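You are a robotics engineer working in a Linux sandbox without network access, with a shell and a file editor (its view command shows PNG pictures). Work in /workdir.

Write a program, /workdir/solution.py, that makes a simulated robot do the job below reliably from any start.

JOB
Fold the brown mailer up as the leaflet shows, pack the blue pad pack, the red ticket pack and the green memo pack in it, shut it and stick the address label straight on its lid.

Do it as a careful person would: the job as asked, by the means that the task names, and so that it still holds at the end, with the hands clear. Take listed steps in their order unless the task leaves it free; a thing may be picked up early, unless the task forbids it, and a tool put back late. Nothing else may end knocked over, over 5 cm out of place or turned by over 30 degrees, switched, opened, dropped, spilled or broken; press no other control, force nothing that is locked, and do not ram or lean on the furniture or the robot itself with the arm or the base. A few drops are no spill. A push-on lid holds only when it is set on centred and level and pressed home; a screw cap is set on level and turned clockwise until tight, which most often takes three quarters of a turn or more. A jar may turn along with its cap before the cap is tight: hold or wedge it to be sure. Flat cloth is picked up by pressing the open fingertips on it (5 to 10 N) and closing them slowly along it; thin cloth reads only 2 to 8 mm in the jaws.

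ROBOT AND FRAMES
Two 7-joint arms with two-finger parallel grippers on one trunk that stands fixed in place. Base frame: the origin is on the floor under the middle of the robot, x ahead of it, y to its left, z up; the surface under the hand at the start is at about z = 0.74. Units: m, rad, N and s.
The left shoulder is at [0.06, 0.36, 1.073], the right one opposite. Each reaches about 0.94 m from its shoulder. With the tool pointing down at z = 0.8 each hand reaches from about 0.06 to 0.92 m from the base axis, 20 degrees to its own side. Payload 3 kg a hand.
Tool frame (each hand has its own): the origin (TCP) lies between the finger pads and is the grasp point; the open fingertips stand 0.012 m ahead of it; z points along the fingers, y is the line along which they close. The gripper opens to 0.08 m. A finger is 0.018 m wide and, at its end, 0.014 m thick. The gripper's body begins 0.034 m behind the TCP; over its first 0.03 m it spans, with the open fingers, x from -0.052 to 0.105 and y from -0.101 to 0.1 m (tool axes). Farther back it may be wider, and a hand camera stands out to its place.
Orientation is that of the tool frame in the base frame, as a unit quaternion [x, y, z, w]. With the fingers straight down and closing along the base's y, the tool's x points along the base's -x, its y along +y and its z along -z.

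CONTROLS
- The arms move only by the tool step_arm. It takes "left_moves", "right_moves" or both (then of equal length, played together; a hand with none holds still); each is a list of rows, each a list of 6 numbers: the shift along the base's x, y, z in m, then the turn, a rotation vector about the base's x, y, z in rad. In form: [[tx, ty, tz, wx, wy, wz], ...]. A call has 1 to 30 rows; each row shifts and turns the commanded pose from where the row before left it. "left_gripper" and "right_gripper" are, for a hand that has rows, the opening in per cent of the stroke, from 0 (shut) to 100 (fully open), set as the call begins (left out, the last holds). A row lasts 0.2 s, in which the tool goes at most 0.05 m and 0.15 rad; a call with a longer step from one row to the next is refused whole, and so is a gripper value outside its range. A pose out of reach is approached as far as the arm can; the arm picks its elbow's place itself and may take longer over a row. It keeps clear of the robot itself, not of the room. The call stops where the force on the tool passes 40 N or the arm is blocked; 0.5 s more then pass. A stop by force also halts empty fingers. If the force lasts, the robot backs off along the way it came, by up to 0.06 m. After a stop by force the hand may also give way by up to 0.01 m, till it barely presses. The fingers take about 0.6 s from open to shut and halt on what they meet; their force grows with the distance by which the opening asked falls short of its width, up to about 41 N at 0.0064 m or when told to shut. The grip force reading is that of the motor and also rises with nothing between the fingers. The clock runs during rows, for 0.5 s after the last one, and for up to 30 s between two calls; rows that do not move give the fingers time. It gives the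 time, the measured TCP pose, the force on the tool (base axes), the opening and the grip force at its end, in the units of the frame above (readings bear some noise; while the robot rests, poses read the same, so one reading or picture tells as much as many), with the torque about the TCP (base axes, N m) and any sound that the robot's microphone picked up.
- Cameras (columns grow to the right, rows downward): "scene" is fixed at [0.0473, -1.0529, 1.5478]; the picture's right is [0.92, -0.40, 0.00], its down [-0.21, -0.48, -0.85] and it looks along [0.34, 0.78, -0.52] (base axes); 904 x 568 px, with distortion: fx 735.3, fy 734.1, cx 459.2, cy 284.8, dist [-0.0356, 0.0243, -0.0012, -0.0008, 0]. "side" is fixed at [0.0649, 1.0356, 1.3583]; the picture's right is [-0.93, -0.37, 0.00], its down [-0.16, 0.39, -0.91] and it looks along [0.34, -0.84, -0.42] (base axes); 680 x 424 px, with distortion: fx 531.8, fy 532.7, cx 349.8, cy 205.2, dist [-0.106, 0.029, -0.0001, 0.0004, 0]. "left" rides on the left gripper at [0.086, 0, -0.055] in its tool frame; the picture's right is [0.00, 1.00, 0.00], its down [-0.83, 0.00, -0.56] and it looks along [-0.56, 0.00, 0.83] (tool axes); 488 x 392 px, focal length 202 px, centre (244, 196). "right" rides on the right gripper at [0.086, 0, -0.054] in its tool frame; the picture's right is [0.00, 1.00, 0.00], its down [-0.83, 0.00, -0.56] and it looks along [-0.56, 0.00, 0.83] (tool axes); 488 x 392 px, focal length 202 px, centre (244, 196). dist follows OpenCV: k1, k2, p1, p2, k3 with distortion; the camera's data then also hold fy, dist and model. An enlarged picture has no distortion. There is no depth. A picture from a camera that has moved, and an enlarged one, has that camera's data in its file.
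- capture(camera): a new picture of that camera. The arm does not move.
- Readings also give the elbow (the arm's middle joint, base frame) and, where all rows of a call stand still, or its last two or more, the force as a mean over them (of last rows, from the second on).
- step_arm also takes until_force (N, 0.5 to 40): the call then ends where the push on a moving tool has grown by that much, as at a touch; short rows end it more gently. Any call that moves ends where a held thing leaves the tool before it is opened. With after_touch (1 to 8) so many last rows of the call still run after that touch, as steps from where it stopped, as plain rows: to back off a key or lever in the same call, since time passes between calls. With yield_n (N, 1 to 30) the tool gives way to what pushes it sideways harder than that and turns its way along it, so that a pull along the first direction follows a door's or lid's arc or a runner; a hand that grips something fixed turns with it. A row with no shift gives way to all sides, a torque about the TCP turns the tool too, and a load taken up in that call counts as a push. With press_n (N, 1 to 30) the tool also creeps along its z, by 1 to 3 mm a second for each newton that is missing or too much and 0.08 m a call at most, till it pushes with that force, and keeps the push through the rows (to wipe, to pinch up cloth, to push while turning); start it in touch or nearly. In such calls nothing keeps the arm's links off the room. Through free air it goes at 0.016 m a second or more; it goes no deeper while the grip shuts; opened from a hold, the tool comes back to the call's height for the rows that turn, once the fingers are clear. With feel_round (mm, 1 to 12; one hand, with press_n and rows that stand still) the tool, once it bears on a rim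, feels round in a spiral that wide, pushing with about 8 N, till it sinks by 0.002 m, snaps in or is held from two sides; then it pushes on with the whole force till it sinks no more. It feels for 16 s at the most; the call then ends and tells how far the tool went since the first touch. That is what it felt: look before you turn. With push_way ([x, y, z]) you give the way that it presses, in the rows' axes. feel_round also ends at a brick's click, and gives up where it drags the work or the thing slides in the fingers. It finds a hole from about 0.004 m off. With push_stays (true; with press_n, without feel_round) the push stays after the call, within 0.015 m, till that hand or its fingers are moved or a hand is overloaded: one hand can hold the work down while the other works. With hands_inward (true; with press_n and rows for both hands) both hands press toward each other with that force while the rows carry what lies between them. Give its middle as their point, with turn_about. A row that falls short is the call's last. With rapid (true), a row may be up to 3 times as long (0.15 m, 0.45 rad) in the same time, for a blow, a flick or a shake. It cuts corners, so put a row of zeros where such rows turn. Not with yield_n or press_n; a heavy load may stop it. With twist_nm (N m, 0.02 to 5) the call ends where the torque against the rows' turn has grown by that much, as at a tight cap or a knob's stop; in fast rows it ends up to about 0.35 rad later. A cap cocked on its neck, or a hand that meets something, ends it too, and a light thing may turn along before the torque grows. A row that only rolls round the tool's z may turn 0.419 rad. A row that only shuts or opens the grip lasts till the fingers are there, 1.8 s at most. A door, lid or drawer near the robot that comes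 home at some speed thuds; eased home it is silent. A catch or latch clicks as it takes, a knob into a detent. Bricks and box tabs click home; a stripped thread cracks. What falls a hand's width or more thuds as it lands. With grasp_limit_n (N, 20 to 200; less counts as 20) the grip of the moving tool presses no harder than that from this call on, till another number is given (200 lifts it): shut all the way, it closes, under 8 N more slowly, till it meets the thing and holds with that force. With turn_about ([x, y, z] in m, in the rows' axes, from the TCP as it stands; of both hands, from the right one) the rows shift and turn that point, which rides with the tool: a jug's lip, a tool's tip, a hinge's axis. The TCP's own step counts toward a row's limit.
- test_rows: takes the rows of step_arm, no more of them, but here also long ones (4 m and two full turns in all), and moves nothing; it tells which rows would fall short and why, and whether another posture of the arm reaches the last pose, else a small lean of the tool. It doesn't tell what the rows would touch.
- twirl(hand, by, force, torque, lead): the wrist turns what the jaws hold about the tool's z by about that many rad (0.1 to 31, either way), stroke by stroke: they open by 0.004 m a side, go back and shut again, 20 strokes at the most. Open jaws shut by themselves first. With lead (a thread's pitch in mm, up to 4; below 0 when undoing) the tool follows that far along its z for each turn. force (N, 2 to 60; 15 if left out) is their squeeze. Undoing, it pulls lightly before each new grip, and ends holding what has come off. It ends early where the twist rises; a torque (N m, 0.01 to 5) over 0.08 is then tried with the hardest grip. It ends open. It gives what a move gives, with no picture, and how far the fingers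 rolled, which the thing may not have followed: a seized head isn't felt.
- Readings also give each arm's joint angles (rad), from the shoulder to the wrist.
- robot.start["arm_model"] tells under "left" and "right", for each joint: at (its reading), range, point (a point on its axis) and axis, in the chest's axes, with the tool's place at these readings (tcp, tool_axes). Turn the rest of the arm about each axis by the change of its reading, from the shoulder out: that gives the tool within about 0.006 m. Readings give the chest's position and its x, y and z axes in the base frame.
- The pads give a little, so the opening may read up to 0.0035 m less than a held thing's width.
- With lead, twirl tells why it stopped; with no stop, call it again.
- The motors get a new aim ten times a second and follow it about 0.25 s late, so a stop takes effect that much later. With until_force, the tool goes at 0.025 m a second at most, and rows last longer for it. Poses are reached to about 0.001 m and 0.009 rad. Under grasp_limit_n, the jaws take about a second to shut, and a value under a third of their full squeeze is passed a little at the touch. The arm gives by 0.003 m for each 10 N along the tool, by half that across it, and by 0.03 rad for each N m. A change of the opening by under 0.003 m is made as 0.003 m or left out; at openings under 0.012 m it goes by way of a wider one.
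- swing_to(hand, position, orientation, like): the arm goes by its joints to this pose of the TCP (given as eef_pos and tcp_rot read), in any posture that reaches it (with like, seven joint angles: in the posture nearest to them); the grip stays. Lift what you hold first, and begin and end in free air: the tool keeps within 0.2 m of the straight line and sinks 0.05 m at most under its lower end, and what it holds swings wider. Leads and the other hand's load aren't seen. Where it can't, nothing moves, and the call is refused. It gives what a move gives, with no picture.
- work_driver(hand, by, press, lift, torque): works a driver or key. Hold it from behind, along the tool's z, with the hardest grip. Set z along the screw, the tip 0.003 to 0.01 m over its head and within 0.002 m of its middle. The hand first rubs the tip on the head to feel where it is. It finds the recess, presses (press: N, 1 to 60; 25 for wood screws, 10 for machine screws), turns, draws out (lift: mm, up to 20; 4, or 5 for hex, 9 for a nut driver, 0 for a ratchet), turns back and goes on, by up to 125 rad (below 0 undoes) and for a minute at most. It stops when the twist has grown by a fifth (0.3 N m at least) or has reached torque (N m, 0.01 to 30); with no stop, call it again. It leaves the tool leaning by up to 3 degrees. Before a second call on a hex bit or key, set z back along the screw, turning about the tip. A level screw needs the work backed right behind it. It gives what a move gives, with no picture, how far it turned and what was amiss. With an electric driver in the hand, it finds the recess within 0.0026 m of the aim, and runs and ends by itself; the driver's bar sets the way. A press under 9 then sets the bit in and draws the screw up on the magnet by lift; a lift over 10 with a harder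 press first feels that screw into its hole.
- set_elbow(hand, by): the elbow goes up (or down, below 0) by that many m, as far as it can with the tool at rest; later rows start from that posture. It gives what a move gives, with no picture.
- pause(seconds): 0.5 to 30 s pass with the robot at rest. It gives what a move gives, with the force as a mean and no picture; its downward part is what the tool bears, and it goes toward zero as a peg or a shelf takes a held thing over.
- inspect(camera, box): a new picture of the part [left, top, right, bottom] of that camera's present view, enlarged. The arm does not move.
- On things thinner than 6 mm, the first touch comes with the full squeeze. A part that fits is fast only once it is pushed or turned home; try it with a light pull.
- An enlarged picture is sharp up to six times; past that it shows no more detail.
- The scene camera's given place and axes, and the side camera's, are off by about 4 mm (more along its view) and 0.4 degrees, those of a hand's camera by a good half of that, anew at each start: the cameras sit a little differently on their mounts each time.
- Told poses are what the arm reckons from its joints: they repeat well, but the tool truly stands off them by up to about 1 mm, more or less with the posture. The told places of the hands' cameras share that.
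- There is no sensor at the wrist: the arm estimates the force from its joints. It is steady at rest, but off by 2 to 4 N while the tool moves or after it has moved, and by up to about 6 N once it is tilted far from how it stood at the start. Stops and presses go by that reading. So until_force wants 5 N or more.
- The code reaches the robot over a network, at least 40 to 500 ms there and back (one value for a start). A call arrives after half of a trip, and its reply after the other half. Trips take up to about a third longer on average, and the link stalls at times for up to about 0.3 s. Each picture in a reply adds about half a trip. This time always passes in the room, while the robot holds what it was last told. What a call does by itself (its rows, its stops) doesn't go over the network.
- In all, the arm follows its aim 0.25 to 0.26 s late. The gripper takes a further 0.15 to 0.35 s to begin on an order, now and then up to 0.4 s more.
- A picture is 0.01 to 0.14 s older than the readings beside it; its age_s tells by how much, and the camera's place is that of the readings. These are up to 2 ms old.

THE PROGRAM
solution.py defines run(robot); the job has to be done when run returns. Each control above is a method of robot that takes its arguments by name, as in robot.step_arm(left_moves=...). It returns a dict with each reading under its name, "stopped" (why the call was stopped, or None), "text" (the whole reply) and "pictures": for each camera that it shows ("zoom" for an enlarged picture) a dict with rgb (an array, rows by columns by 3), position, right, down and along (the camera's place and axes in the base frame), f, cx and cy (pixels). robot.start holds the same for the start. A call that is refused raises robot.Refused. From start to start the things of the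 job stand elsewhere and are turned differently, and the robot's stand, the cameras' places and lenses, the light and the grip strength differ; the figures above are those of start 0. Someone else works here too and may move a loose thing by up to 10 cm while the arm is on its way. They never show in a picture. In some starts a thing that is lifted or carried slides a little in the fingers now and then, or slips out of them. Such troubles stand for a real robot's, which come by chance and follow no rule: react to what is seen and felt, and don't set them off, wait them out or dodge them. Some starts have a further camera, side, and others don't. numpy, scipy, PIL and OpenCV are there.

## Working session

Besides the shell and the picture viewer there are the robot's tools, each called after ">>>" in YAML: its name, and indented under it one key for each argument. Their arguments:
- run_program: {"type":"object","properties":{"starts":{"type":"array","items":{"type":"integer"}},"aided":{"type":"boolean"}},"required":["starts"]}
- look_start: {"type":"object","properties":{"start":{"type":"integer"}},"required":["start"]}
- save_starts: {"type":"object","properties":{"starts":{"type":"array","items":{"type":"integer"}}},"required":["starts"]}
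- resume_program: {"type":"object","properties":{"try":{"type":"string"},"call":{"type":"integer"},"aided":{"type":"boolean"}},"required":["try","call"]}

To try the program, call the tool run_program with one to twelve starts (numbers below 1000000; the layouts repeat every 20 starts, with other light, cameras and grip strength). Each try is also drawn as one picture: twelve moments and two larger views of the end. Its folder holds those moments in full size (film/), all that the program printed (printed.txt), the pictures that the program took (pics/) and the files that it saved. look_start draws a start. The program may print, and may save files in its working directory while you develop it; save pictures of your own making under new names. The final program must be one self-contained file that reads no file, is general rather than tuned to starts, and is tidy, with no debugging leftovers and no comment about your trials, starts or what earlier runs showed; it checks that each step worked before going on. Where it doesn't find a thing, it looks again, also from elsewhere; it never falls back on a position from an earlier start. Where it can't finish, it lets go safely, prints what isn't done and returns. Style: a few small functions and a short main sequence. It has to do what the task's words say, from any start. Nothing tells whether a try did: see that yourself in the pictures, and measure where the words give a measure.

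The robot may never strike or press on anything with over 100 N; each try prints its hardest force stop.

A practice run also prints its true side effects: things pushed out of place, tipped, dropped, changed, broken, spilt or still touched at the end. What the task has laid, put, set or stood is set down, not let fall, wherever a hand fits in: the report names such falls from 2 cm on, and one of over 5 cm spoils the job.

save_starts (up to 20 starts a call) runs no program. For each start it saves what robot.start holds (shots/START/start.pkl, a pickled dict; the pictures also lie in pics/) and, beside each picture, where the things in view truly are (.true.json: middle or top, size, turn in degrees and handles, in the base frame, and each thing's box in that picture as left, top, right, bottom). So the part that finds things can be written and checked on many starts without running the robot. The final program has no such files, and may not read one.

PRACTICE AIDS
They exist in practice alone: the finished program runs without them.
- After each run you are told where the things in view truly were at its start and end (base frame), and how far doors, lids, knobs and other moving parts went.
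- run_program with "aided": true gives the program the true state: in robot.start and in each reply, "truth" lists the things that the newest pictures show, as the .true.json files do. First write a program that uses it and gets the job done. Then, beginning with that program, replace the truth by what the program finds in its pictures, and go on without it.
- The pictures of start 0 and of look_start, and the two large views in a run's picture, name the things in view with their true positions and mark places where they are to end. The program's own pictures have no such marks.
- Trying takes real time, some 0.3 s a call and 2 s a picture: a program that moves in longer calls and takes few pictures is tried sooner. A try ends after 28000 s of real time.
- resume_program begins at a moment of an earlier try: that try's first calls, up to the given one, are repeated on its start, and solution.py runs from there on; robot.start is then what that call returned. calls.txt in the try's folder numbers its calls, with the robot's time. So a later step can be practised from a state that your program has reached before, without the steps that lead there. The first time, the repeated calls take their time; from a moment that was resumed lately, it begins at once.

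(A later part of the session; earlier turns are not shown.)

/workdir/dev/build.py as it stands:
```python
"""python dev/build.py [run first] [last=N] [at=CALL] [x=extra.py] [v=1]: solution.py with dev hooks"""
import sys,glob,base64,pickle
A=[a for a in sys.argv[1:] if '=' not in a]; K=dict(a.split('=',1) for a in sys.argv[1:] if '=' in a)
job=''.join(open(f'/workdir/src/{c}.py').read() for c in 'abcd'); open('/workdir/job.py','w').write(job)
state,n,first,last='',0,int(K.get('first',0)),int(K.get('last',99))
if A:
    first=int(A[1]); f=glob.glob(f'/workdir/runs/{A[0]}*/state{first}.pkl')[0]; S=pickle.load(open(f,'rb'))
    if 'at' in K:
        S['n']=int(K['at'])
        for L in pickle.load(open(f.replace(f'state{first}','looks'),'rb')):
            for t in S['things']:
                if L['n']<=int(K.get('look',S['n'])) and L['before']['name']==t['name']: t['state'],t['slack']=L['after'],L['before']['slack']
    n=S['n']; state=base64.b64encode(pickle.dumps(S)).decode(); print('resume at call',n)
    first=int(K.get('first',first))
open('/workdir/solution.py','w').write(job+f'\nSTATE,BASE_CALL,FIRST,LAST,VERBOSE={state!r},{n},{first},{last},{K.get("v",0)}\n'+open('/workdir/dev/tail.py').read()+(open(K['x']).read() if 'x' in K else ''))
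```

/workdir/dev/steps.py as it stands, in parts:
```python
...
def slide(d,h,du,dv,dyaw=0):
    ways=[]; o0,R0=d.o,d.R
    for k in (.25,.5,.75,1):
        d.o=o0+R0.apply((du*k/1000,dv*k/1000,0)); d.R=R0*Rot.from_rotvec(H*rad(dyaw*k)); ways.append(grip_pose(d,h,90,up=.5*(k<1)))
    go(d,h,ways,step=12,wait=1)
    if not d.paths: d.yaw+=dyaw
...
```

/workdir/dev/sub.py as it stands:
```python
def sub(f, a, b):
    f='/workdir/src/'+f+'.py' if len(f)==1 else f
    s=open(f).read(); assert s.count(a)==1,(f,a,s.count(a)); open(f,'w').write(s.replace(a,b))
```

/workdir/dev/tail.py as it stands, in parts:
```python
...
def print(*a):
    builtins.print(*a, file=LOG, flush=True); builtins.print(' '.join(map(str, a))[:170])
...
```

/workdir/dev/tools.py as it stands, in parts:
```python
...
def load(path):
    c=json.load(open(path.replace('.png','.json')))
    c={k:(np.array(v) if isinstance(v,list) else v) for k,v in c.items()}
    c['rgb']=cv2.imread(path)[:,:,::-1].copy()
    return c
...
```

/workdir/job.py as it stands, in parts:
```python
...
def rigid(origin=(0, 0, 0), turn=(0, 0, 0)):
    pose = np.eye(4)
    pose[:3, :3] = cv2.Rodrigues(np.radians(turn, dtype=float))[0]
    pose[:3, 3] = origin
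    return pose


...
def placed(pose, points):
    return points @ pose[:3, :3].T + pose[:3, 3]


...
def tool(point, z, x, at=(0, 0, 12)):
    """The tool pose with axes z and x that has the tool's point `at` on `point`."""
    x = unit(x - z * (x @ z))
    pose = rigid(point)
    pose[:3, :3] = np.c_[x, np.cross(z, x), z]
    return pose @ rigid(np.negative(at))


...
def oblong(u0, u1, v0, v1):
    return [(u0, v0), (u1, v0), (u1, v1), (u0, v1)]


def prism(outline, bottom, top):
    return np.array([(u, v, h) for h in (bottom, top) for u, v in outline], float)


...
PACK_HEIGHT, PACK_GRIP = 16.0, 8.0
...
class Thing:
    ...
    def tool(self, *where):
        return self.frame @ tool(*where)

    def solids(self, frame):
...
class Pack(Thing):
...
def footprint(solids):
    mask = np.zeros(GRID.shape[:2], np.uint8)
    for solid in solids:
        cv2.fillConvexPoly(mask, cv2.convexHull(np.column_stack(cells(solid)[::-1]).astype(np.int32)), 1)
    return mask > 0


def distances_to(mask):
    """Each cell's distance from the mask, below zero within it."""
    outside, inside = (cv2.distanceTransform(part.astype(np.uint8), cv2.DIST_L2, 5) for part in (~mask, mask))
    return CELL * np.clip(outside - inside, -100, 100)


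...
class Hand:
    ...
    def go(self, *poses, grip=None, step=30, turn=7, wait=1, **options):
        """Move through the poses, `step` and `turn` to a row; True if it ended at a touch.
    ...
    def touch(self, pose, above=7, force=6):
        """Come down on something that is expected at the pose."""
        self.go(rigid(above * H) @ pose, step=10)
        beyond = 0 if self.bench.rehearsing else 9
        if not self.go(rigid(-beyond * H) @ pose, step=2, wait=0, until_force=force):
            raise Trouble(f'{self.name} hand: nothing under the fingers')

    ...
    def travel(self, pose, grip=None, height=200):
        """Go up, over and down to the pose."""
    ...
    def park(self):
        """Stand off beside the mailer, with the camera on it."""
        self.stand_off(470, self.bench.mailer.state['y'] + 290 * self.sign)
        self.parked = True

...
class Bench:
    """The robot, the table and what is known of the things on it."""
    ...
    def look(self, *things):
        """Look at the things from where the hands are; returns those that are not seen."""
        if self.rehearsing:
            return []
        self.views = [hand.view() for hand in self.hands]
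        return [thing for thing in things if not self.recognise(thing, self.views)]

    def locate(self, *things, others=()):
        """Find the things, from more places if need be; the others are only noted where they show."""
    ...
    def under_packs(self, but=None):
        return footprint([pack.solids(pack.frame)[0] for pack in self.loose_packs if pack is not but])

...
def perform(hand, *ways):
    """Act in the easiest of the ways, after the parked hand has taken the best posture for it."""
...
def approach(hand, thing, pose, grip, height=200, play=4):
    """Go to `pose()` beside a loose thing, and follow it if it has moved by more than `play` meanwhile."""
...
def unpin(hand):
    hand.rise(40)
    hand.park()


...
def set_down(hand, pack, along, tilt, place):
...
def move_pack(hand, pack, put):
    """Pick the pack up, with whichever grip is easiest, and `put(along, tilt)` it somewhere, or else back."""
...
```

View /workdir/pics/a.png

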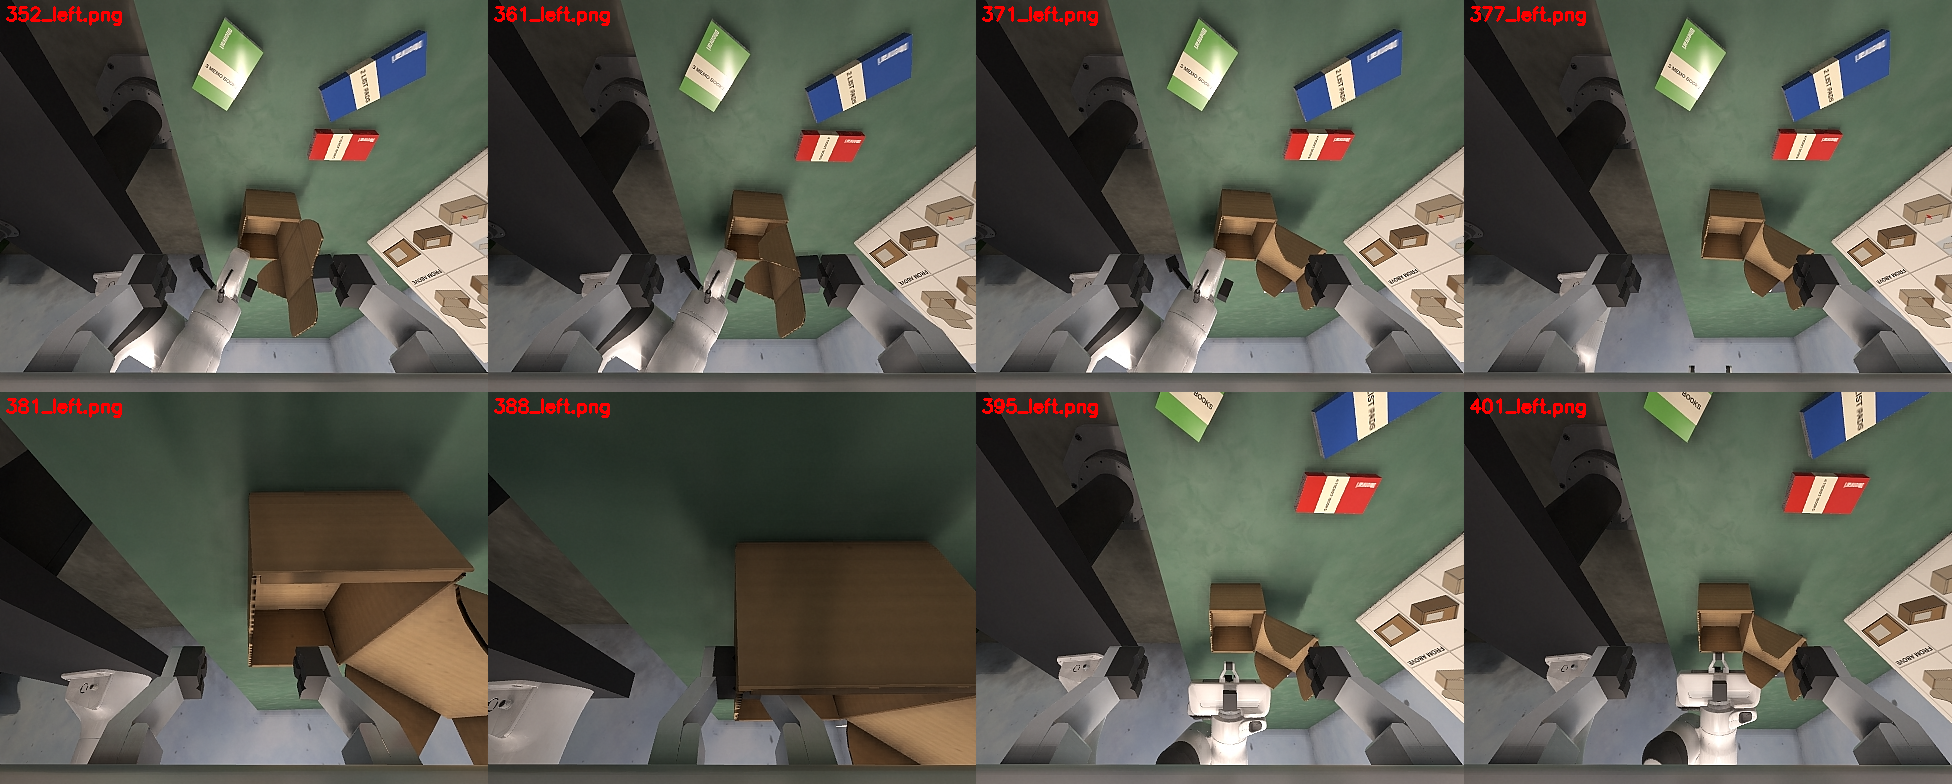

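```bash
cd /workdir; sed -n 95,410p src/a.py
```

```text
def prism(outline, bottom, top):
    return np.array([(u, v, h) for h in (bottom, top) for u, v in outline], float)


# ------------------------------------------------------------------ things

CARD = 3.0
MID = CARD / 2
BASE_U, BASE_V = 51.6, 83.2
WALL, WALL_TOP, LID = 71.0, 6.7, 99.9
EAR_V, WING_V = 80.0, 72.0
RIM = 74.0
PACK_HEIGHT, PACK_GRIP = 16.0, 8.0
LOWEST_TIP = 38.0
LABEL_HEIGHT, LABEL_SAG, LAYING_TURN = 75.5, 33, 1.0
SIDE_FOLDS = 'outer', 'top', 'inner'
FRONT_CREASE = -BASE_U * U + MID * H
BACK_CREASE = BASE_U * U + MID * H
LABEL_CORNER = -23 * U - 17 * V
HOVER = 6.7 * V + 48 * H
FEEDER = prism(oblong(-30, 113, -59, 59), -LABEL_HEIGHT, 0)


def mailer_panels():
    """name: (parent, point on the crease, axis of the crease, corners) of the flat blank."""
    tuck_half = [(222.4, 67.5), (266.5, 67.5), (276.5, 64.8), (283.8, 57.5), (286.5, 47.5)]
    ear = [(55.2, 80), (55.2, 127), (104.3, 127), (119, 101), (119.6, 80)]
    wing = [(125, 72), (127, 88), (134, 105), (149, 123), (169, 133.5), (194, 133.5), (215, 72)]
    panels = {
        'base': (None, U, U, oblong(-BASE_U, BASE_U, -BASE_V, BASE_V)),
        'front': ('base', -BASE_U * U, V, oblong(-122.4, -BASE_U, -80, 80)),
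        'back': ('base', BASE_U * U, -V, oblong(BASE_U, 122.5, -80, 80)),
        'lid': ('back', 122.5 * U, -V, oblong(122.5, 222.4, -72, 72)),
        'tuck': ('lid', 222.4 * U, -V, tuck_half + [(u, -v) for u, v in tuck_half]),
    }
    for side, sign in (('left', 1), ('right', -1)):
        for name, parent, crease, outline in (
                ('front ear', 'front', EAR_V, [(-u, v) for u, v in ear]),
                ('back ear', 'back', EAR_V, ear),
                ('wing', 'lid', WING_V, wing),
                ('outer', 'base', BASE_V, oblong(-53, 53, BASE_V, 154.3)),
                ('top', f'{side} outer', 154.3, oblong(-49, 49, 154.3, 161)),
                ('inner', f'{side} top', 161, [(-49, 161), (49, 161), (45, 230), (-45, 230)])):
            panels[f'{side} {name}'] = (parent, sign * crease * V, sign * U,
                                        [(u, sign * v) for u, v in outline])
    return {name: (parent, crease + MID * H, axis, prism(outline, 0, CARD))
            for name, (parent, crease, axis, outline) in panels.items()}


LABEL_PANELS = {'slope': (None, LABEL_CORNER, -U, prism(oblong(-30, 30, -40, 40), 0, 0.2))}


class Thing:
    """A thing of one colour, made of convex panels that may hinge on each other.

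    `state` holds its place, its pitch about the back crease and each panel's fold;
    `slack` tells how far these may drift between two looks.
    """

    def __init__(self, name, colour, panels):
        self.name, self.colour, self.panels = name, colour, panels
        self.state = dict.fromkeys(['x', 'y', 'z', 'yaw', 'pitch', *panels], 0.0)
        self.slack = {'x': 10, 'y': 10, 'yaw': 5}
        self.fresh = []

    @property
    def frame(self):
        state = self.state
        return (rigid((state['x'], state['y'], state['z']), state['yaw'] * H)
                @ about(BASE_U * U, state['pitch'] * V))

    @property
    def place(self):
        return np.array([self.state[key] for key in ('x', 'y', 'yaw')])

    def put(self, frame):
        """Take the thing to lie flat in this frame."""
        self.state.update(zip('xyz', frame[:3, 3]), yaw=np.degrees(np.arctan2(frame[1, 0], frame[0, 0])))

    def expect(self, fold, angle):
        """Note a fold that is being made, for the next look to measure."""
        self.state[fold], self.slack[fold] = angle, 3
        self.fresh = [*self.fresh, fold]

    def fix(self, fold, angle):
        self.state[fold] = angle
        self.slack.pop(fold, None)
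        self.fresh = [other for other in self.fresh if other != fold]

    def tool(self, *where):
        return self.frame @ tool(*where)

    def solids(self, frame):
        poses, solids = {None: frame}, []
        for name, (parent, crease, axis, corners) in self.panels.items():
            fold = self.state[name]
            poses[name] = poses[parent] @ about(crease, fold * axis) if fold else poses[parent]
            solids.append(placed(poses[name], corners))
        return solids


class Pack(Thing):
    def __init__(self, name, colour, length, width):
        top = prism(oblong(-length / 2, length / 2, -width / 2, width / 2), PACK_HEIGHT - 0.2, PACK_HEIGHT)
        super().__init__(name, colour, {'top': (None, U, U, top)})
        self.length, self.width = length, width
        self.off_middle = length - 85


# ------------------------------------------------------------------ vision

ZOOM = 2
FARTHEST = 680


def log_colours(rgb):
    image = cv2.resize(rgb, None, fx=ZOOM, fy=ZOOM, interpolation=cv2.INTER_CUBIC)
    return np.log(cv2.GaussianBlur(image.astype(np.float32), (0, 0), 1.2) + 4)


def table_colour(rgb):
    logs = log_colours(rgb)
    red, blue = logs[..., 0] - logs[..., 1], logs[..., 2] - logs[..., 1]
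    return np.median(logs[(red < -0.08) & (blue < 0) & (blue > -0.4)], axis=0)


def grown(mask, size):
    return cv2.dilate(mask.astype(np.uint8), np.ones((size, size), np.uint8)) > 0


def shrunk(mask, size):
    return ~grown(~mask, size)


class View:
    """A picture, sorted into colours by how they differ from the table's.

    `mount` is the camera's error on its mount: three shifts and three turns.
    What the solids `hiding` cover counts as no colour.
    """

    def __init__(self, picture, table, mount, hiding=()):
        self.eye = 1000 * np.array(picture['position']) - TABLE
        self.axes = np.array([picture[axis] for axis in ('right', 'down', 'along')])
        self.focus = ZOOM * picture['f']
        self.centre = ZOOM * np.array([picture['cx'], picture['cy']]) - 0.5
        self.mount = mount
        logs = log_colours(picture['rgb']) - table
        light = logs[..., 1]
        red, blue = logs[..., 0] - light, logs[..., 2] - light
        overexposed = (logs + table).max(2) > np.log(250)
        grey = np.hypot(red - 0.22, blue - 0.18) < np.where(overexposed, 0.24, 0.15)
        like_table = (np.hypot(red, blue) < 0.2) & (blue < 0.12)
        glare = light > max(np.median(np.r_[light[like_table], 0]), 0) + 0.33
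        self.masks = {
            'table': grown(shrunk(like_table & ~glare, 5), 5),
            'brown': np.hypot(red - 0.43, blue + 0.14) < 0.12,
            'blue': blue > 0.33,
            'red': (red > 0.65) & (blue > -0.1),
            'green': (blue < np.where(glare, 0.03, -0.25)) & (red < 0.1),
            'white': shrunk(grown(grey & (light > 0.25), 9), 9),
            'dark': grey & (light < 0.1),
        }
        hidden = np.zeros(light.shape, np.uint8)
        for solid in hiding:
            cv2.fillConvexPoly(hidden, cv2.convexHull(self.project(self.seen(solid)).astype(np.int32)), 1)
        self.masks = {colour: mask & ~grown(hidden, 9) for colour, mask in self.masks.items()}

    def seen(self, points):
        """The points in the camera's axes."""
        return ((points - self.eye) @ self.axes.T - self.mount[:3]) @ rigid(turn=self.mount[3:])[:3, :3]

    def project(self, seen):
        return self.centre + self.focus * seen[..., :2] / np.maximum(seen[..., 2:], 5)

    def shows(self, colour, points):
        mask = np.pad(self.masks[colour], 1)
        pixels = np.clip(self.project(self.seen(points)) + 1.5, 0, np.array(mask.shape[::-1]) - 1).astype(int)
        return mask[pixels[..., 1], pixels[..., 0]]

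    def patch(self, pack):
        """The convex patch of the pack's colour, across its print, where the pack is expected."""
        mask = grown(shrunk(self.masks[pack.colour], 3), 3)
        parts = cv2.connectedComponents(mask.astype(np.uint8))[1]
        pixels = np.argwhere(mask)[:, ::-1]
        numbers = parts[mask]
        pixels = pixels[np.isin(numbers, numbers[self.beyond(pixels, pack.solids(pack.frame)) < 2])]
        patch = np.zeros(mask.shape, np.uint8)
        if len(pixels):
            cv2.fillConvexPoly(patch, cv2.convexHull(pixels.astype(np.int32)), 1)
        return patch > 0

    def outline(self, thing):
        """Pixels, in the thing's neighbourhood, where its colour borders on a background that hides nothing."""
        inside, outside, border = self.masks[thing.colour], self.masks['table'], 1
        if thing.colour == 'brown':
            border = 7
        elif thing.colour == 'white':
            outside = grown(outside | self.masks['dark'] | self.masks['brown'], 11) & ~inside
        else:
            outside = ~self.patch(thing)
        pixels = np.argwhere(~outside & grown(outside, 3) & grown(inside, border))[:, ::-1].astype(float)
        pixels = pixels[self.beyond(pixels, thing.solids(thing.frame)) < 150]
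        return pixels[::len(pixels) // 700 + 1]

    def beyond(self, pixels, solids):
        """How far each pixel lies outside the solids' silhouette, in pixels or, close up, in 0.6 mm."""
        distances = []
        for solid in map(self.seen, solids):
            corners = self.project(solid)
            hull = cv2.convexHull(corners.astype(np.float32), returnPoints=False)[:, 0]
            corners, play = corners[hull], np.hypot(1, 0.6 * self.focus / np.maximum(solid[hull, 2:], 30))
            normals = (np.roll(corners, -1, axis=0) - corners) @ [[0, -1], [1, 0]]
            normals /= (np.linalg.norm(normals, axis=1, keepdims=True) + 1e-9) * (play + np.roll(play, -1)) / 2
            distances.append((normals @ pixels.T - (normals * corners).sum(1)[:, None]).max(0))
        return np.min(distances, axis=0)


def probes(solids):
    """Points spread through the solids."""
    points = np.concatenate([solid.mean(0) + share * (solid - solid.mean(0))
                             for solid in solids for share in (0.85, 0.55, 0.2)])
    return points[::2 * (len(points) // 120) + 1]


def search(thing, views, places):
    """Put the thing at the one of the places that best matches the views."""
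    marks = [(thing.colour, probes(thing.solids(np.eye(4))))]
    if thing.colour == 'white':
        marks.append(('dark', prism(oblong(45, 100, -45, 45), -15, 0)))
    yaws = np.arange(-90, 90, 7.5)
    scores = np.zeros((len(yaws), len(places)))
    for score, yaw in zip(scores, yaws):
        for colour, points in marks:
            points = places[:, None] + turned(points, yaw * H) + thing.state['z'] * H
            for view in views:
                score += view.shows(colour, points).mean(1) - view.shows('table', points).mean(1)
    turn, place = np.unravel_index(scores.argmax(), scores.shape)
    thing.state.update(x=places[place, 0], y=places[place, 1], yaw=yaws[turn])


def settle(misfit, knobs):
    """Robust least squares over knobs (container, key, expected spread)."""
    start = np.array([values[key] for values, key, _ in knobs], float)
    spreads = np.array([spread for _, _, spread in knobs])

    def misfit_at(change):
        for (values, key, _), value in zip(knobs, start + change * spreads):
            values[key] = value
        return misfit()

    change, nudges = np.zeros(len(knobs)), np.eye(len(knobs))
    for scale in (16, 16, 8, 8, 4, 4, 3, 2, 2, 2):
        errors = misfit_at(change)
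        slopes = np.array([misfit_at(change + 1e-3 * nudge) - errors for nudge in nudges]) / 1e-3
        weighted = slopes * (scale / (scale ** 2 + errors ** 2)) ** 2
        change -= np.linalg.solve(weighted @ slopes.T + nudges, weighted @ errors + change)
    return misfit_at(change)


def fit(thing, views, mounts=()):
    """Fit the thing's silhouette to the views; returns the share of its outline that agrees.

    Fresh folds may lie anywhere; where the views can't tell, they stay as expected.
    """
    outlines = [view.outline(thing) for view in views]
    blur, expected = [0.0], dict(thing.state)

    def misfit():
        solids = thing.solids(thing.frame)
        return np.concatenate([view.beyond(pixels, solids) - blur[0]
                               for view, pixels in zip(views, outlines)])

    def cost(fold, angle):
        thing.state[fold] = angle
        points = probes(thing.solids(thing.frame))
        over_table = sum(view.shows('table', points).sum() for view in views)
        return np.minimum(np.abs(misfit()) / 10, 1).sum() + 6 * over_table + abs(angle - expected[fold]) / 8

    spreads = {**thing.slack, **dict.fromkeys(thing.fresh, 12)}
    knobs = [(thing.state, key, spread) for key, spread in spreads.items()] + [(blur, 0, 0.3)]
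    knobs += [(mount, i, 2.5 if i < 3 else 0.3) for mount in mounts for i in range(6)]
    for _ in range(3):
        before = thing.place
        for fold in thing.fresh:
            thing.state[fold] = min(expected[fold] + np.arange(-100, 101, 10), key=lambda angle: cost(fold, angle))
        errors = np.abs(settle(misfit, knobs))
        if np.abs(thing.place - before).max() < 5:
            break
    return (errors < 3).sum() / max((errors < 25).sum(), 60)


def showing(thing, views):
    """How much of the thing shows its colour, less what shows bare table, in the best view."""
    points = probes(thing.solids(thing.frame))
    return max(view.shows(thing.colour, points).mean() - view.shows('table', points).mean() for view in views)


# ------------------------------------------------------- room on the table

CELL = 5
GRID = np.moveaxis(np.mgrid[100:1100:CELL, -700:700:CELL, :1][..., 0], 0, -1)
TALL = 140


def cells(points):
    index = np.rint((points[..., :2] - GRID[0, 0, :2]) / CELL).astype(int)
    return np.clip(index[..., 0], 0, GRID.shape[0] - 1), np.clip(index[..., 1], 0, GRID.shape[1] - 1)


def footprint(solids):
    mask = np.zeros(GRID.shape[:2], np.uint8)
    for solid in solids:
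        cv2.fillConvexPoly(mask, cv2.convexHull(np.column_stack(cells(solid)[::-1]).astype(np.int32)), 1)
    return mask > 0
```

```bash
cd /workdir; cat dev/packlook.py | head -40; cd dev; export OMP_NUM_THREADS=1 OPENBLAS_NUM_THREADS=1; python packlook.py 102_start124:398:blue 102_start124:401:blue 102_start124:447:blue 102_start124:450:blue
```

```text
"""python dev/packlook.py run:call:colour ... : crop of each view round the pack"""
from replay import *
F=[]
for a in sys.argv[1:]:
    r,n,col=a.split(':'); d=glob.glob(f'/workdir/runs/{r}*')[0]
    L=[L for L in looks(d) if L['n']==int(n) and L['before']['colour']==col][0]; th,views,pics=restore(L)
    p0=th.place; near=[v for v in views if v.seen(th.frame[:3,3])[2]<FARTHEST]
    q=fit(th,near) if near else -1
    print(a,p0,'->',th.place,f'q{q:.2f} s{showing(th,near or views):.2f}','depth',[round(v.seen(th.frame[:3,3])[2]) for v in views],'n',[len(v.outline(th)) for v in views])
    for v,p in list(zip(views,pics))[-2:]:
        im=cv2.resize(p['rgb'][:,:,::-1],None,fx=2,fy=2); m=im.copy(); m[v.masks[col]]=(255,0,255)
        for s in th.solids(th.frame): cv2.polylines(im,[cv2.convexHull(np.clip(v.project(v.seen(s)),-3000,3000).astype(np.float32)).astype(np.int32)],True,(255,255,0),1)
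        for x,y in v.outline(th).astype(int): cv2.circle(im,(int(x),int(y)),1,(255,0,255),-1)
        c=np.clip(v.project(v.seen(th.frame[:3,3])),130,[976-130,784-130]).astype(int)
        F+=[i[c[1]-130:c[1]+130,c[0]-130:c[0]+130] for i in (im,m)]
sheet(F,4)
102_start124:398:blue [631.4 333.2  39.5] -> [635.2 329.2  39.6] q0.60 s0.17 depth [552, 230] n [0, 314]
102_start124:401:blue [580.7 289.7  36.9] -> [569.9 283.3  37.5] q0.44 s0.54 depth [508, 165] n [0, 339]
102_start124:447:blue [579.6 290.   37.2] -> [571.8 284.9  37.5] q0.41 s0.58 depth [511, 162] n [0, 372]
102_start124:450:blue [579.6 290.   37.2] -> [580.  289.6  37. ] q0.92 s0.75 depth [515, 258] n [0, 462]
```

View /workdir/pics/a.png

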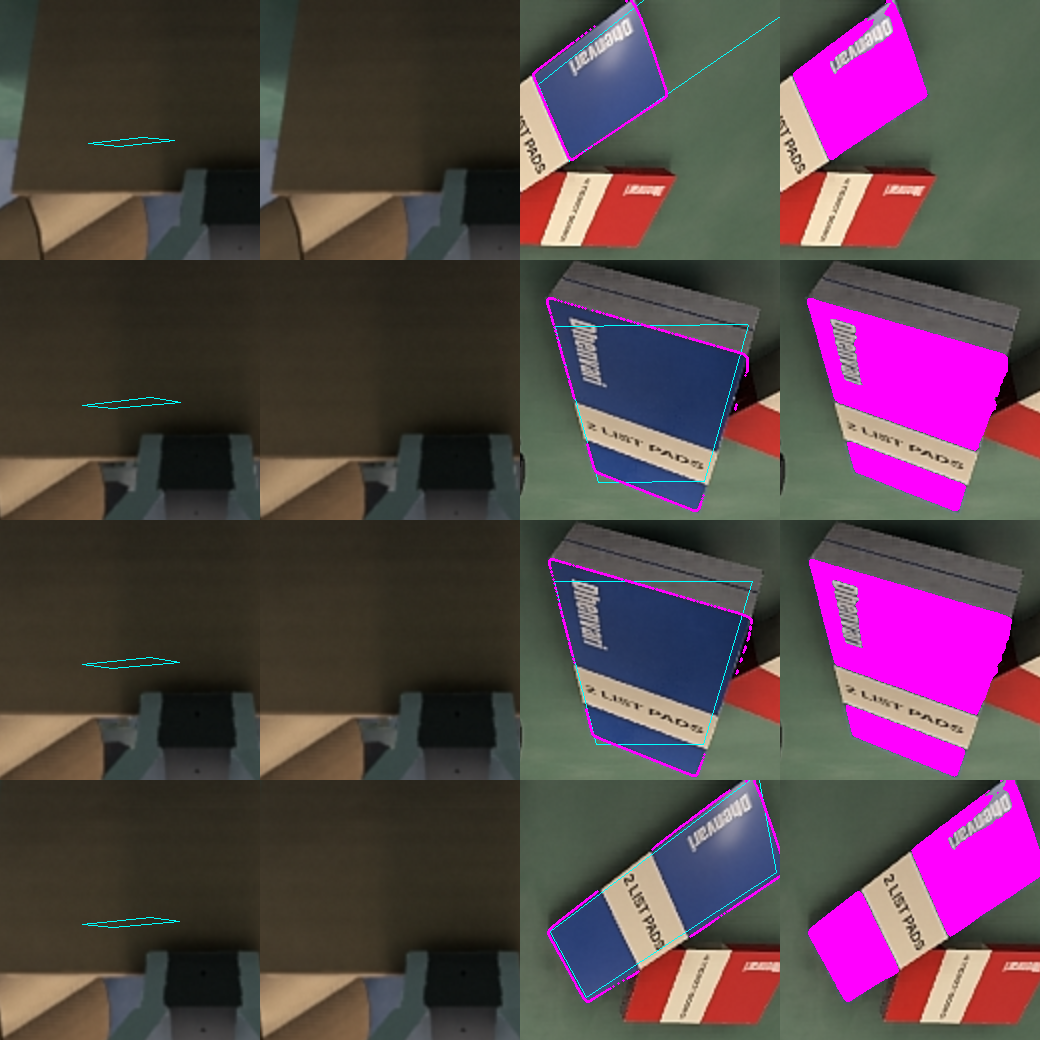

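```bash
cd /workdir; export OMP_NUM_THREADS=1 OPENBLAS_NUM_THREADS=1; sed -n 410,460p src/a.py; sed -n 20,78p src/a.py
```

```text
    return mask > 0


def distances_to(mask):
    """Each cell's distance from the mask, below zero within it."""
    outside, inside = (cv2.distanceTransform(part.astype(np.uint8), cv2.DIST_L2, 5) for part in (~mask, mask))
    return CELL * np.clip(outside - inside, -100, 100)


def bare_table(views):
    seen = np.any([view.shows('table', GRID) for view in views], axis=0)
    _, parts = cv2.connectedComponents(grown(shrunk(seen, 3), 3).astype(np.uint8))
    sizes = np.bincount(parts.ravel(), minlength=2)
    return (parts > 0) & (sizes[parts] > 300)


def thinned(balls):
    """One ball (x, y, z, radius) for each small cube of space."""
    return balls[np.unique(np.rint(balls / 12), axis=0, return_index=True)[1]]


def filled(solids):
    """Balls of no size all through the solids."""
    points = np.concatenate([(solid + share * (solid[:, None] - solid)).reshape(-1, 3)
                             for solid in solids for share in (0, 0.2, 0.4)])
    return thinned(np.c_[points, np.zeros(len(points))])


def spread_over(places, points):
    """A thing's points for each of the places (x, y, yaw)."""
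    spots = (places[:, :1] + 1j * places[:, 1:2]
             + (points[:, 0] + 1j * points[:, 1]) * np.exp(1j * np.radians(places[:, 2:])))
    return np.stack(np.broadcast_arrays(spots.real, spots.imag, points[:, 2]), -1)


def below(balls, top):
    return thinned(balls[balls[:, 2] - balls[:, 3] < top] * (1, 1, 0, 1))


def lack(mask, balls, top, places, wanted):
    """For each place, how much the balls that reach below `top` lack of the wanted distance from the mask."""
    balls = below(balls, top)
    found = distances_to(mask)[cells(spread_over(places, balls))] - balls[:, 3]
    return wanted - found.min(1, initial=wanted)


def covered(balls, top, places):
    """The cells under the balls that reach below `top`, at any of the places."""
    balls, mask = below(balls, top), np.zeros(GRID.shape[:2], np.uint8)
    for points in spread_over(places, balls):
        for row, column, radius in zip(*cells(points), balls[:, 3]):
    """A step did not go as it should."""


# ---------------------------------------------------------------- geometry

def unit(vector):
    return vector / np.linalg.norm(vector)


def arc(first, second, angle):
    """The direction that lies at `angle` from `first` toward `second`."""
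    return first * np.cos(np.radians(angle)) + second * np.sin(np.radians(angle))


def rigid(origin=(0, 0, 0), turn=(0, 0, 0)):
    pose = np.eye(4)
    pose[:3, :3] = cv2.Rodrigues(np.radians(turn, dtype=float))[0]
    pose[:3, 3] = origin
    return pose


def about(point, turn):
    """The rotation by the vector `turn` about `point`."""
    return rigid(point, turn) @ rigid(np.negative(point))


def placed(pose, points):
    return points @ pose[:3, :3].T + pose[:3, 3]


def turned(vector, turn):
    return placed(rigid(turn=turn), vector)


def lean(toward, angle):
    """The direction of fingers that point down while the hand leans `toward` by `angle`."""
    return -arc(H, toward, angle)


def tool(point, z, x, at=(0, 0, 12)):
    """The tool pose with axes z and x that has the tool's point `at` on `point`."""
    x = unit(x - z * (x @ z))
    pose = rigid(point)
    pose[:3, :3] = np.c_[x, np.cross(z, x), z]
    return pose @ rigid(np.negative(at))


def twist(start, end):
    """The shift and the turn that lead from one pose to another."""
    turn = Rotation.from_matrix(end[:3, :3] @ start[:3, :3].T).as_rotvec(degrees=True)
    return end[:3, 3] - start[:3, 3], turn


def moved(pose, shift=(0, 0, 0), turn=(0, 0, 0)):
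    return rigid(shift) @ about(pose[:3, 3], turn) @ pose


def steps_between(start, end, step, turn_step):
    shift, turn = twist(start, end)
```

```bash
cd /workdir; export OMP_NUM_THREADS=1 OPENBLAS_NUM_THREADS=1; python - <<'EOF'
import sys
sys.path.insert(0,'dev')
from sub import sub
sub('c','''def drag(hand, box, place, top):
    """Shift the mailer under pressing fingertips; it lags behind them by about a fifth."""
    approach(hand, box, lambda: box.tool((10, 0, top + 25), -H, -U), 72)
    hand.touch(box.tool((10, 0, top), -H, -U))
    shift = np.array([place['x'] - box.state['x'], place['y'] - box.state['y'], 0])
    hand.go(wait=4, press_n=12, push_way=[0, 0, -1])
    hand.go(rigid(1.2 * shift) @ hand.aim, step=4, press_n=12, push_way=[0, 0, -1])
    box.state.update(place)
    unpin(hand)
    hand.bench.locate(box)
''','''def slide(hand, thing, place):
    """Shift the thing under the fingertips that touch it; it lags behind them by about a fifth."""
    shift = np.array([place['x'] - thing.state['x'], place['y'] - thing.state['y'], 0])
    hand.go(wait=4, press_n=12, push_way=[0, 0, -1])
    hand.go(rigid(1.2 * shift) @ hand.aim, step=4, press_n=12, push_way=[0, 0, -1])
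    thing.state.update(place)
    unpin(hand)
    hand.bench.locate(thing)


def drag(hand, box, place, top):
    approach(hand, box, lambda: box.tool((10, 0, top + 25), -H, -U), 72)
    hand.touch(box.tool((10, 0, top), -H, -U))
    slide(hand, box, place)
''')
sub('c','''def fetch(hand, pack, along, tilt):
''','''def drag_pack(hand, pack, place, across):
    """Feel for the pack, which may lean on another, and slide it to the place."""
    hand.travel(pack.tool(55 * H, -H, across), 30, height=230)
    hand.touch(pack.tool(PACK_HEIGHT * H, -H, across), above=35)
    slide(hand, pack, place)


def fetch(hand, pack, along, tilt):
''')
sub('c','''    def spare_place(self, pack):
        """A place for the pack outside the claimed room, where it is easy to pick up again."""
        places = np.mgrid[280:740:10, 100:520:10, -90:90:22.5].reshape(3, -1).T
''','''    def is_crowded(self, pack):
        """Whether another pack lies under this one, or where the fingers would go."""
        u, v = pack.length / 2, pack.width / 2 + 14
        return (footprint([placed(pack.frame, prism(oblong(-u, u, -v, v), 0, 0))]) & self.under_packs(but=pack)).any()

    def spare_place(self, pack, places):
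        """The one of the places for the pack, outside the claimed room, where it is easy to pick up again."""
''')
sub('d','''PLACES = np.mgrid[330:620:12, -200:201:12, -30:31:7.5].reshape(3, -1).T.astype(float)
''','''PLACES = np.mgrid[330:620:12, -200:201:12, -30:31:7.5].reshape(3, -1).T
PACK_PLACES = np.mgrid[280:740:10, 100:520:10, -90:90:22.5].reshape(3, -1).T
PACK_SHIFTS = np.mgrid[-80:81:10, -80:81:10, :1].reshape(3, -1).T
''')
sub('d','''        hand.park()

    perform(hand, *[partial(move, along, tilt)''','''        hand.park()

    bench = hand.bench
    for _ in range(3):
        if bench.is_crowded(pack):
            place = bench.spare_place(pack, pack.place + PACK_SHIFTS)
            perform(hand, *[partial(drag_pack, hand, pack, place, across) for across in (V, -V)])
            bench.look(*bench.loose_packs)
    perform(hand, *[partial(move, along, tilt)''')
sub('d','''            place = bench.spare_place(pack)
            move_pack(hand, pack, lambda along, tilt: set_down(hand, pack, along, tilt, place))
            bench.locate(pack)
''','''            place = bench.spare_place(pack, PACK_PLACES)
            move_pack(hand, pack, lambda along, tilt: set_down(hand, pack, along, tilt, place))
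            bench.locate(pack)
    bench.claimed = footprint([])
''')
sub('d','''    """Try a stage up to five times; each try takes up what is left of it."""
    for _ in range(5):''','''    """Try a stage up to eight times; each try takes up what is left of it."""
    for _ in range(8):''')
EOF
cat > dev/e.py <<'EOF'
def SETUP(bench):
    bench.claimed = footprint([])
    for h in bench.hands: h.parked = True
EOF
python dev/build.py 102_start124 8 at=367 last=9 x=dev/e.py v=1
python - <<'EOF'
import json,glob,numpy as np,sys
sys.path.insert(0,'.')
import job as J
from itertools import permutations
for s in range(20):
    T={}
    for f in glob.glob(f'shots/{s}/pics/*.true.json'):
        d=json.load(open(f)); d=d if isinstance(d,list) else d.get('things',d.get('truth'))
        for t in d: T[t['name']]=t
    P=[J.Pack('blue pad pack', 'blue', 120, 52), J.Pack('red ticket pack', 'red', 100, 50),J.Pack('green memo pack', 'green', 85, 55)]
    for p in P: t=T[p.name]; p.state.update(x=1000*t['centre'][0],y=1000*t['centre'][1],yaw=t['yaw'])
    B=J.Bench.__new__(J.Bench); B.packs=P
    gaps=[J.distances_to(J.footprint(a.solids(a.frame)))[J.footprint(b.solids(b.frame))].min() for a,b in ((P[0],P[1]),(P[0],P[2]),(P[1],P[2]))]
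    print(s,[bool(B.is_crowded(p)) for p in P],np.round(gaps))
EOF
sed -n 355,372p runs/102_start124/calls.txt | cut -c1-150
```

```text
resume at call 367
0 [False, False, False] [105.  40. 218.]
1 [False, False, False] [ 57. 102. 197.]
2 [False, False, False] [ 51. 145. 169.]
3 [False, False, False] [ 40. 108. 234.]
4 [False, False, False] [ 20.  91. 132.]
5 [False, False, False] [ 45. 115. 125.]
6 [False, False, False] [31. 60. 29.]
7 [False, False, False] [271. 114.  80.]
8 [False, False, False] [ 43.  35. 147.]
9 [False, False, False] [ 29. 167. 194.]
10 [False, False, False] [ 16. 145. 177.]
11 [False, False, False] [ 64. 105. 267.]
12 [False, False, False] [ 66.  85. 130.]
13 [False, False, False] [ 81.  95. 211.]
14 [False, False, False] [ 25. 148. 141.]
15 [False, False, False] [ 36. 169. 130.]
16 [False, False, False] [ 36. 218.  82.]
17 [False, False, False] [ 60.  48. 173.]
18 [False, False, False] [ 20. 121. 134.]
19 [False, False, False] [153.  25. 128.]
355 898.4 s capture
356 900.6 s step_arm
357 903.8 s step_arm
358 905.6 s step_arm
359 907.8 s step_arm
360 909.6 s step_arm
361 913.2 s step_arm
362 915.8 s step_arm
363 918.1 s step_arm
364 920.9 s step_arm
365 923.3 s step_arm
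366 925.6 s step_arm
367 928.6 s step_arm
368 928.9 s capture
369 929.4 s capture
370 932.1 s swing_to
371 936.3 s step_arm
372 936.5 s capture
```

>>> resume_program:
  try: "102_start124"
  call: 367

```text
start 124: the program ran to its end; ended at 1113 s after 82 calls; force stops 1, the hardest at 40 N; side effects: none; picture: runs/104_start124/film.png
truly, at the start (base frame, m): brown mailer middle [0.526, 0.002, 0.741], turned -77.0 degrees; blue pad pack middle [0.635, 0.336, 0.748], turned -149.0 degrees; brown mailer inside top [0.529, 0.003, 0.743], turned -77.0 degrees; red ticket pack middle [0.63, 0.238, 0.748], turned 179.0 degrees; green memo pack middle [0.443, 0.35, 0.748], turned -125.0 degrees; address label middle [0.632, -0.227, 0.816], turned -82.0 degrees; label feeder middle [0.685, -0.219, 0.777], turned -82.0 degrees; brown mailer left inner wall middle [0.481, 0.193, 0.741], turned to -0.0 degrees (shut 90.0, open 0.0); brown mailer right wall top middle [0.561, -0.152, 0.741], turned to -0.0 degrees (shut 90.0, open 0.0); brown mailer right inner wall middle [0.57, -0.189, 0.741], turned to -0.0 degrees (shut 90.0, open 0.0); brown mailer right back ear middle [0.632, -0.079, 0.741], turned to 0.0 degrees (shut 90.0, open 0.0); brown mailer right outer wall middle [0.553, -0.114, 0.741], turned to -0.0 degrees (shut 90.0, open 0.0); brown mailer left wall top middle [0.49, 0.156, 0.741], turned to -0.0 degrees (shut 90.0, open 0.0); brown mailer right lid wing middle [0.715, -0.054, 0.741], turned to 0.0 degrees (shut 90.0, open 0.0); brown mailer right front ear middle [0.466, -0.117, 0.741], turned to -0.0 degrees (shut 90.0, open 0.0); brown mailer left outer wall middle [0.499, 0.118, 0.741], turned to -0.0 degrees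 (shut 90.0, open 0.0)
truly, at the end (base frame, m): brown mailer middle [0.5, -0.031, 0.741], turned -90.0 degrees; blue pad pack middle [0.5, -0.03, 0.751], turned -89.0 degrees; brown mailer inside top [0.504, -0.031, 0.743], turned -90.0 degrees; red ticket pack middle [0.5, -0.028, 0.767], turned -90.0 degrees; green memo pack middle [0.5, -0.027, 0.783], turned -90.0 degrees; address label middle [0.632, -0.227, 0.816], turned -82.0 degrees; brown mailer right lid wing middle [0.58, -0.102, 0.861], turned to 92.9 degrees (shut 90.0, open 0.0); brown mailer right wall top middle [0.499, -0.111, 0.813], turned to 88.2 degrees (shut 90.0, open 0.0); brown mailer left lid wing middle [0.58, 0.04, 0.861], turned to 91.0 degrees (shut 90.0, open 0.0); brown mailer left wall top middle [0.5, 0.049, 0.813], turned to 85.6 degrees (shut 90.0, open 0.0); brown mailer right outer wall middle [0.499, -0.114, 0.777], turned to 89.6 degrees (shut 90.0, open 0.0); brown mailer right front ear middle [0.47, -0.111, 0.776], turned to 89.5 degrees (shut 90.0, open 0.0); brown mailer left outer wall middle [0.5, 0.053, 0.777], turned to 89.6 degrees (shut 90.0, open 0.0); brown mailer right inner wall middle [0.499, -0.107, 0.778], turned to 91.2 degrees (shut 90.0, open 0.0); brown mailer left front ear middle [0.471, 0.049, 0.776], turned to 89.5 degrees (shut 90.0, open 0.0); brown mailer right back ear middle [0.528, -0.111, 0.776], turned to 89.9 degrees (shut 90.0, open 0.0)
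truly, parts that move: brown mailer left inner wall turns from 90 (shut) to 0 (open) degrees: -0 at the start, -0 to 119.3 on the way, 93.8 at the end; brown mailer right wall top turns from 90 (shut) to 0 (open) degrees: -0 at the start, -0.4 to 99.2 on the way, 88.2 at the end; brown mailer right inner wall turns from 90 (shut) to 0 (open) degrees: -0 at the start, -0 to 119 on the way, 91.2 at the end; brown mailer right back ear turns from 90 (shut) to 0 (open) degrees: 0 at the start, -17.9 to 167.5 on the way, 89.9 at the end; brown mailer right outer wall turns from 90 (shut) to 0 (open) degrees: -0 at the start, -0 to 90.4 on the way, 89.6 at the end; brown mailer left wall top turns from 90 (shut) to 0 (open) degrees: -0 at the start, -0 to 90.6 on the way, 85.6 at the end; brown mailer right lid wing turns from 90 (shut) to 0 (open) degrees: 0 at the start, -12.4 to 166.7 on the way, 92.9 at the end; brown mailer right front ear turns from 90 (shut) to 0 (open) degrees: -0 at the start, -10.2 to 153.4 on the way, 89.5 at the end
== 8 put the packs in #367 929s cpu 0
 #369 929s locate_all brown [508.5 -25.8  -0.5] q0.99 s0.79 
 #369 929s locate_all blue [634.8 332.2  38.7] q0.82 s0.25
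 #369 929s locate_all red [628.1 240.2  -1. ] q0.88 s0.67
 #369 929s locate_all green [442.7 350.9  54.7] q1.00 s0.33
  place [498. -32.   0.]
 #373 938s hold_front brown [508.6 -26.1  -0.5] q1.00 s0.80 
 #380 950s action brown [498.4 -31.8   0. ] q1.00 s0.73 
 #386 966s pin_rim brown [499.1 -30.2  -0.3] q1.00 s0.70 
   #388 pin_rim touch [3, 2] 
 #391 974s put_in brown [499.  -29.4  -0.2] q0.99 s0.64 
 #391 974s put_in blue [635.1 329.5  39.1] q0.57 s0.25
   #395 drag_pack touch [2, 22] 
 #401 1002s slide blue [481.5 270.8  29.3] q0.98 s0.50
 #403 1002s move_pack blue [481.6 270.8  29.2] q0.98 s0.50
 #403 1002s move_pack red [627.7 240.9  -1.7] q1.00 s0.75
 #403 1002s move_pack green [442.7 350.9  54.9] q1.00 s0.33
 #406 1009s fetch blue [482.5 270.4  29.5] q1.00 s0.75
 #418 1037s put_in brown [499.3 -29.1  -0.1] q1.00 s0.73 
 #418 1037s put_in red [628.4 240.9  -1.8] q1.00 s0.75
 #421 1044s fetch red [629.6 239.4  -1.6] q1.00 s0.67
 #433 1072s put_in brown [499.6 -29.   -0.2] q1.00 s0.57 
 #433 1072s put_in green [442.7 350.9  54.7] q1.00 s0.33
 #437 1080s fetch green [442.5 351.9  55.2] q1.00 s0.79
END #449 1113s cpu 9
```

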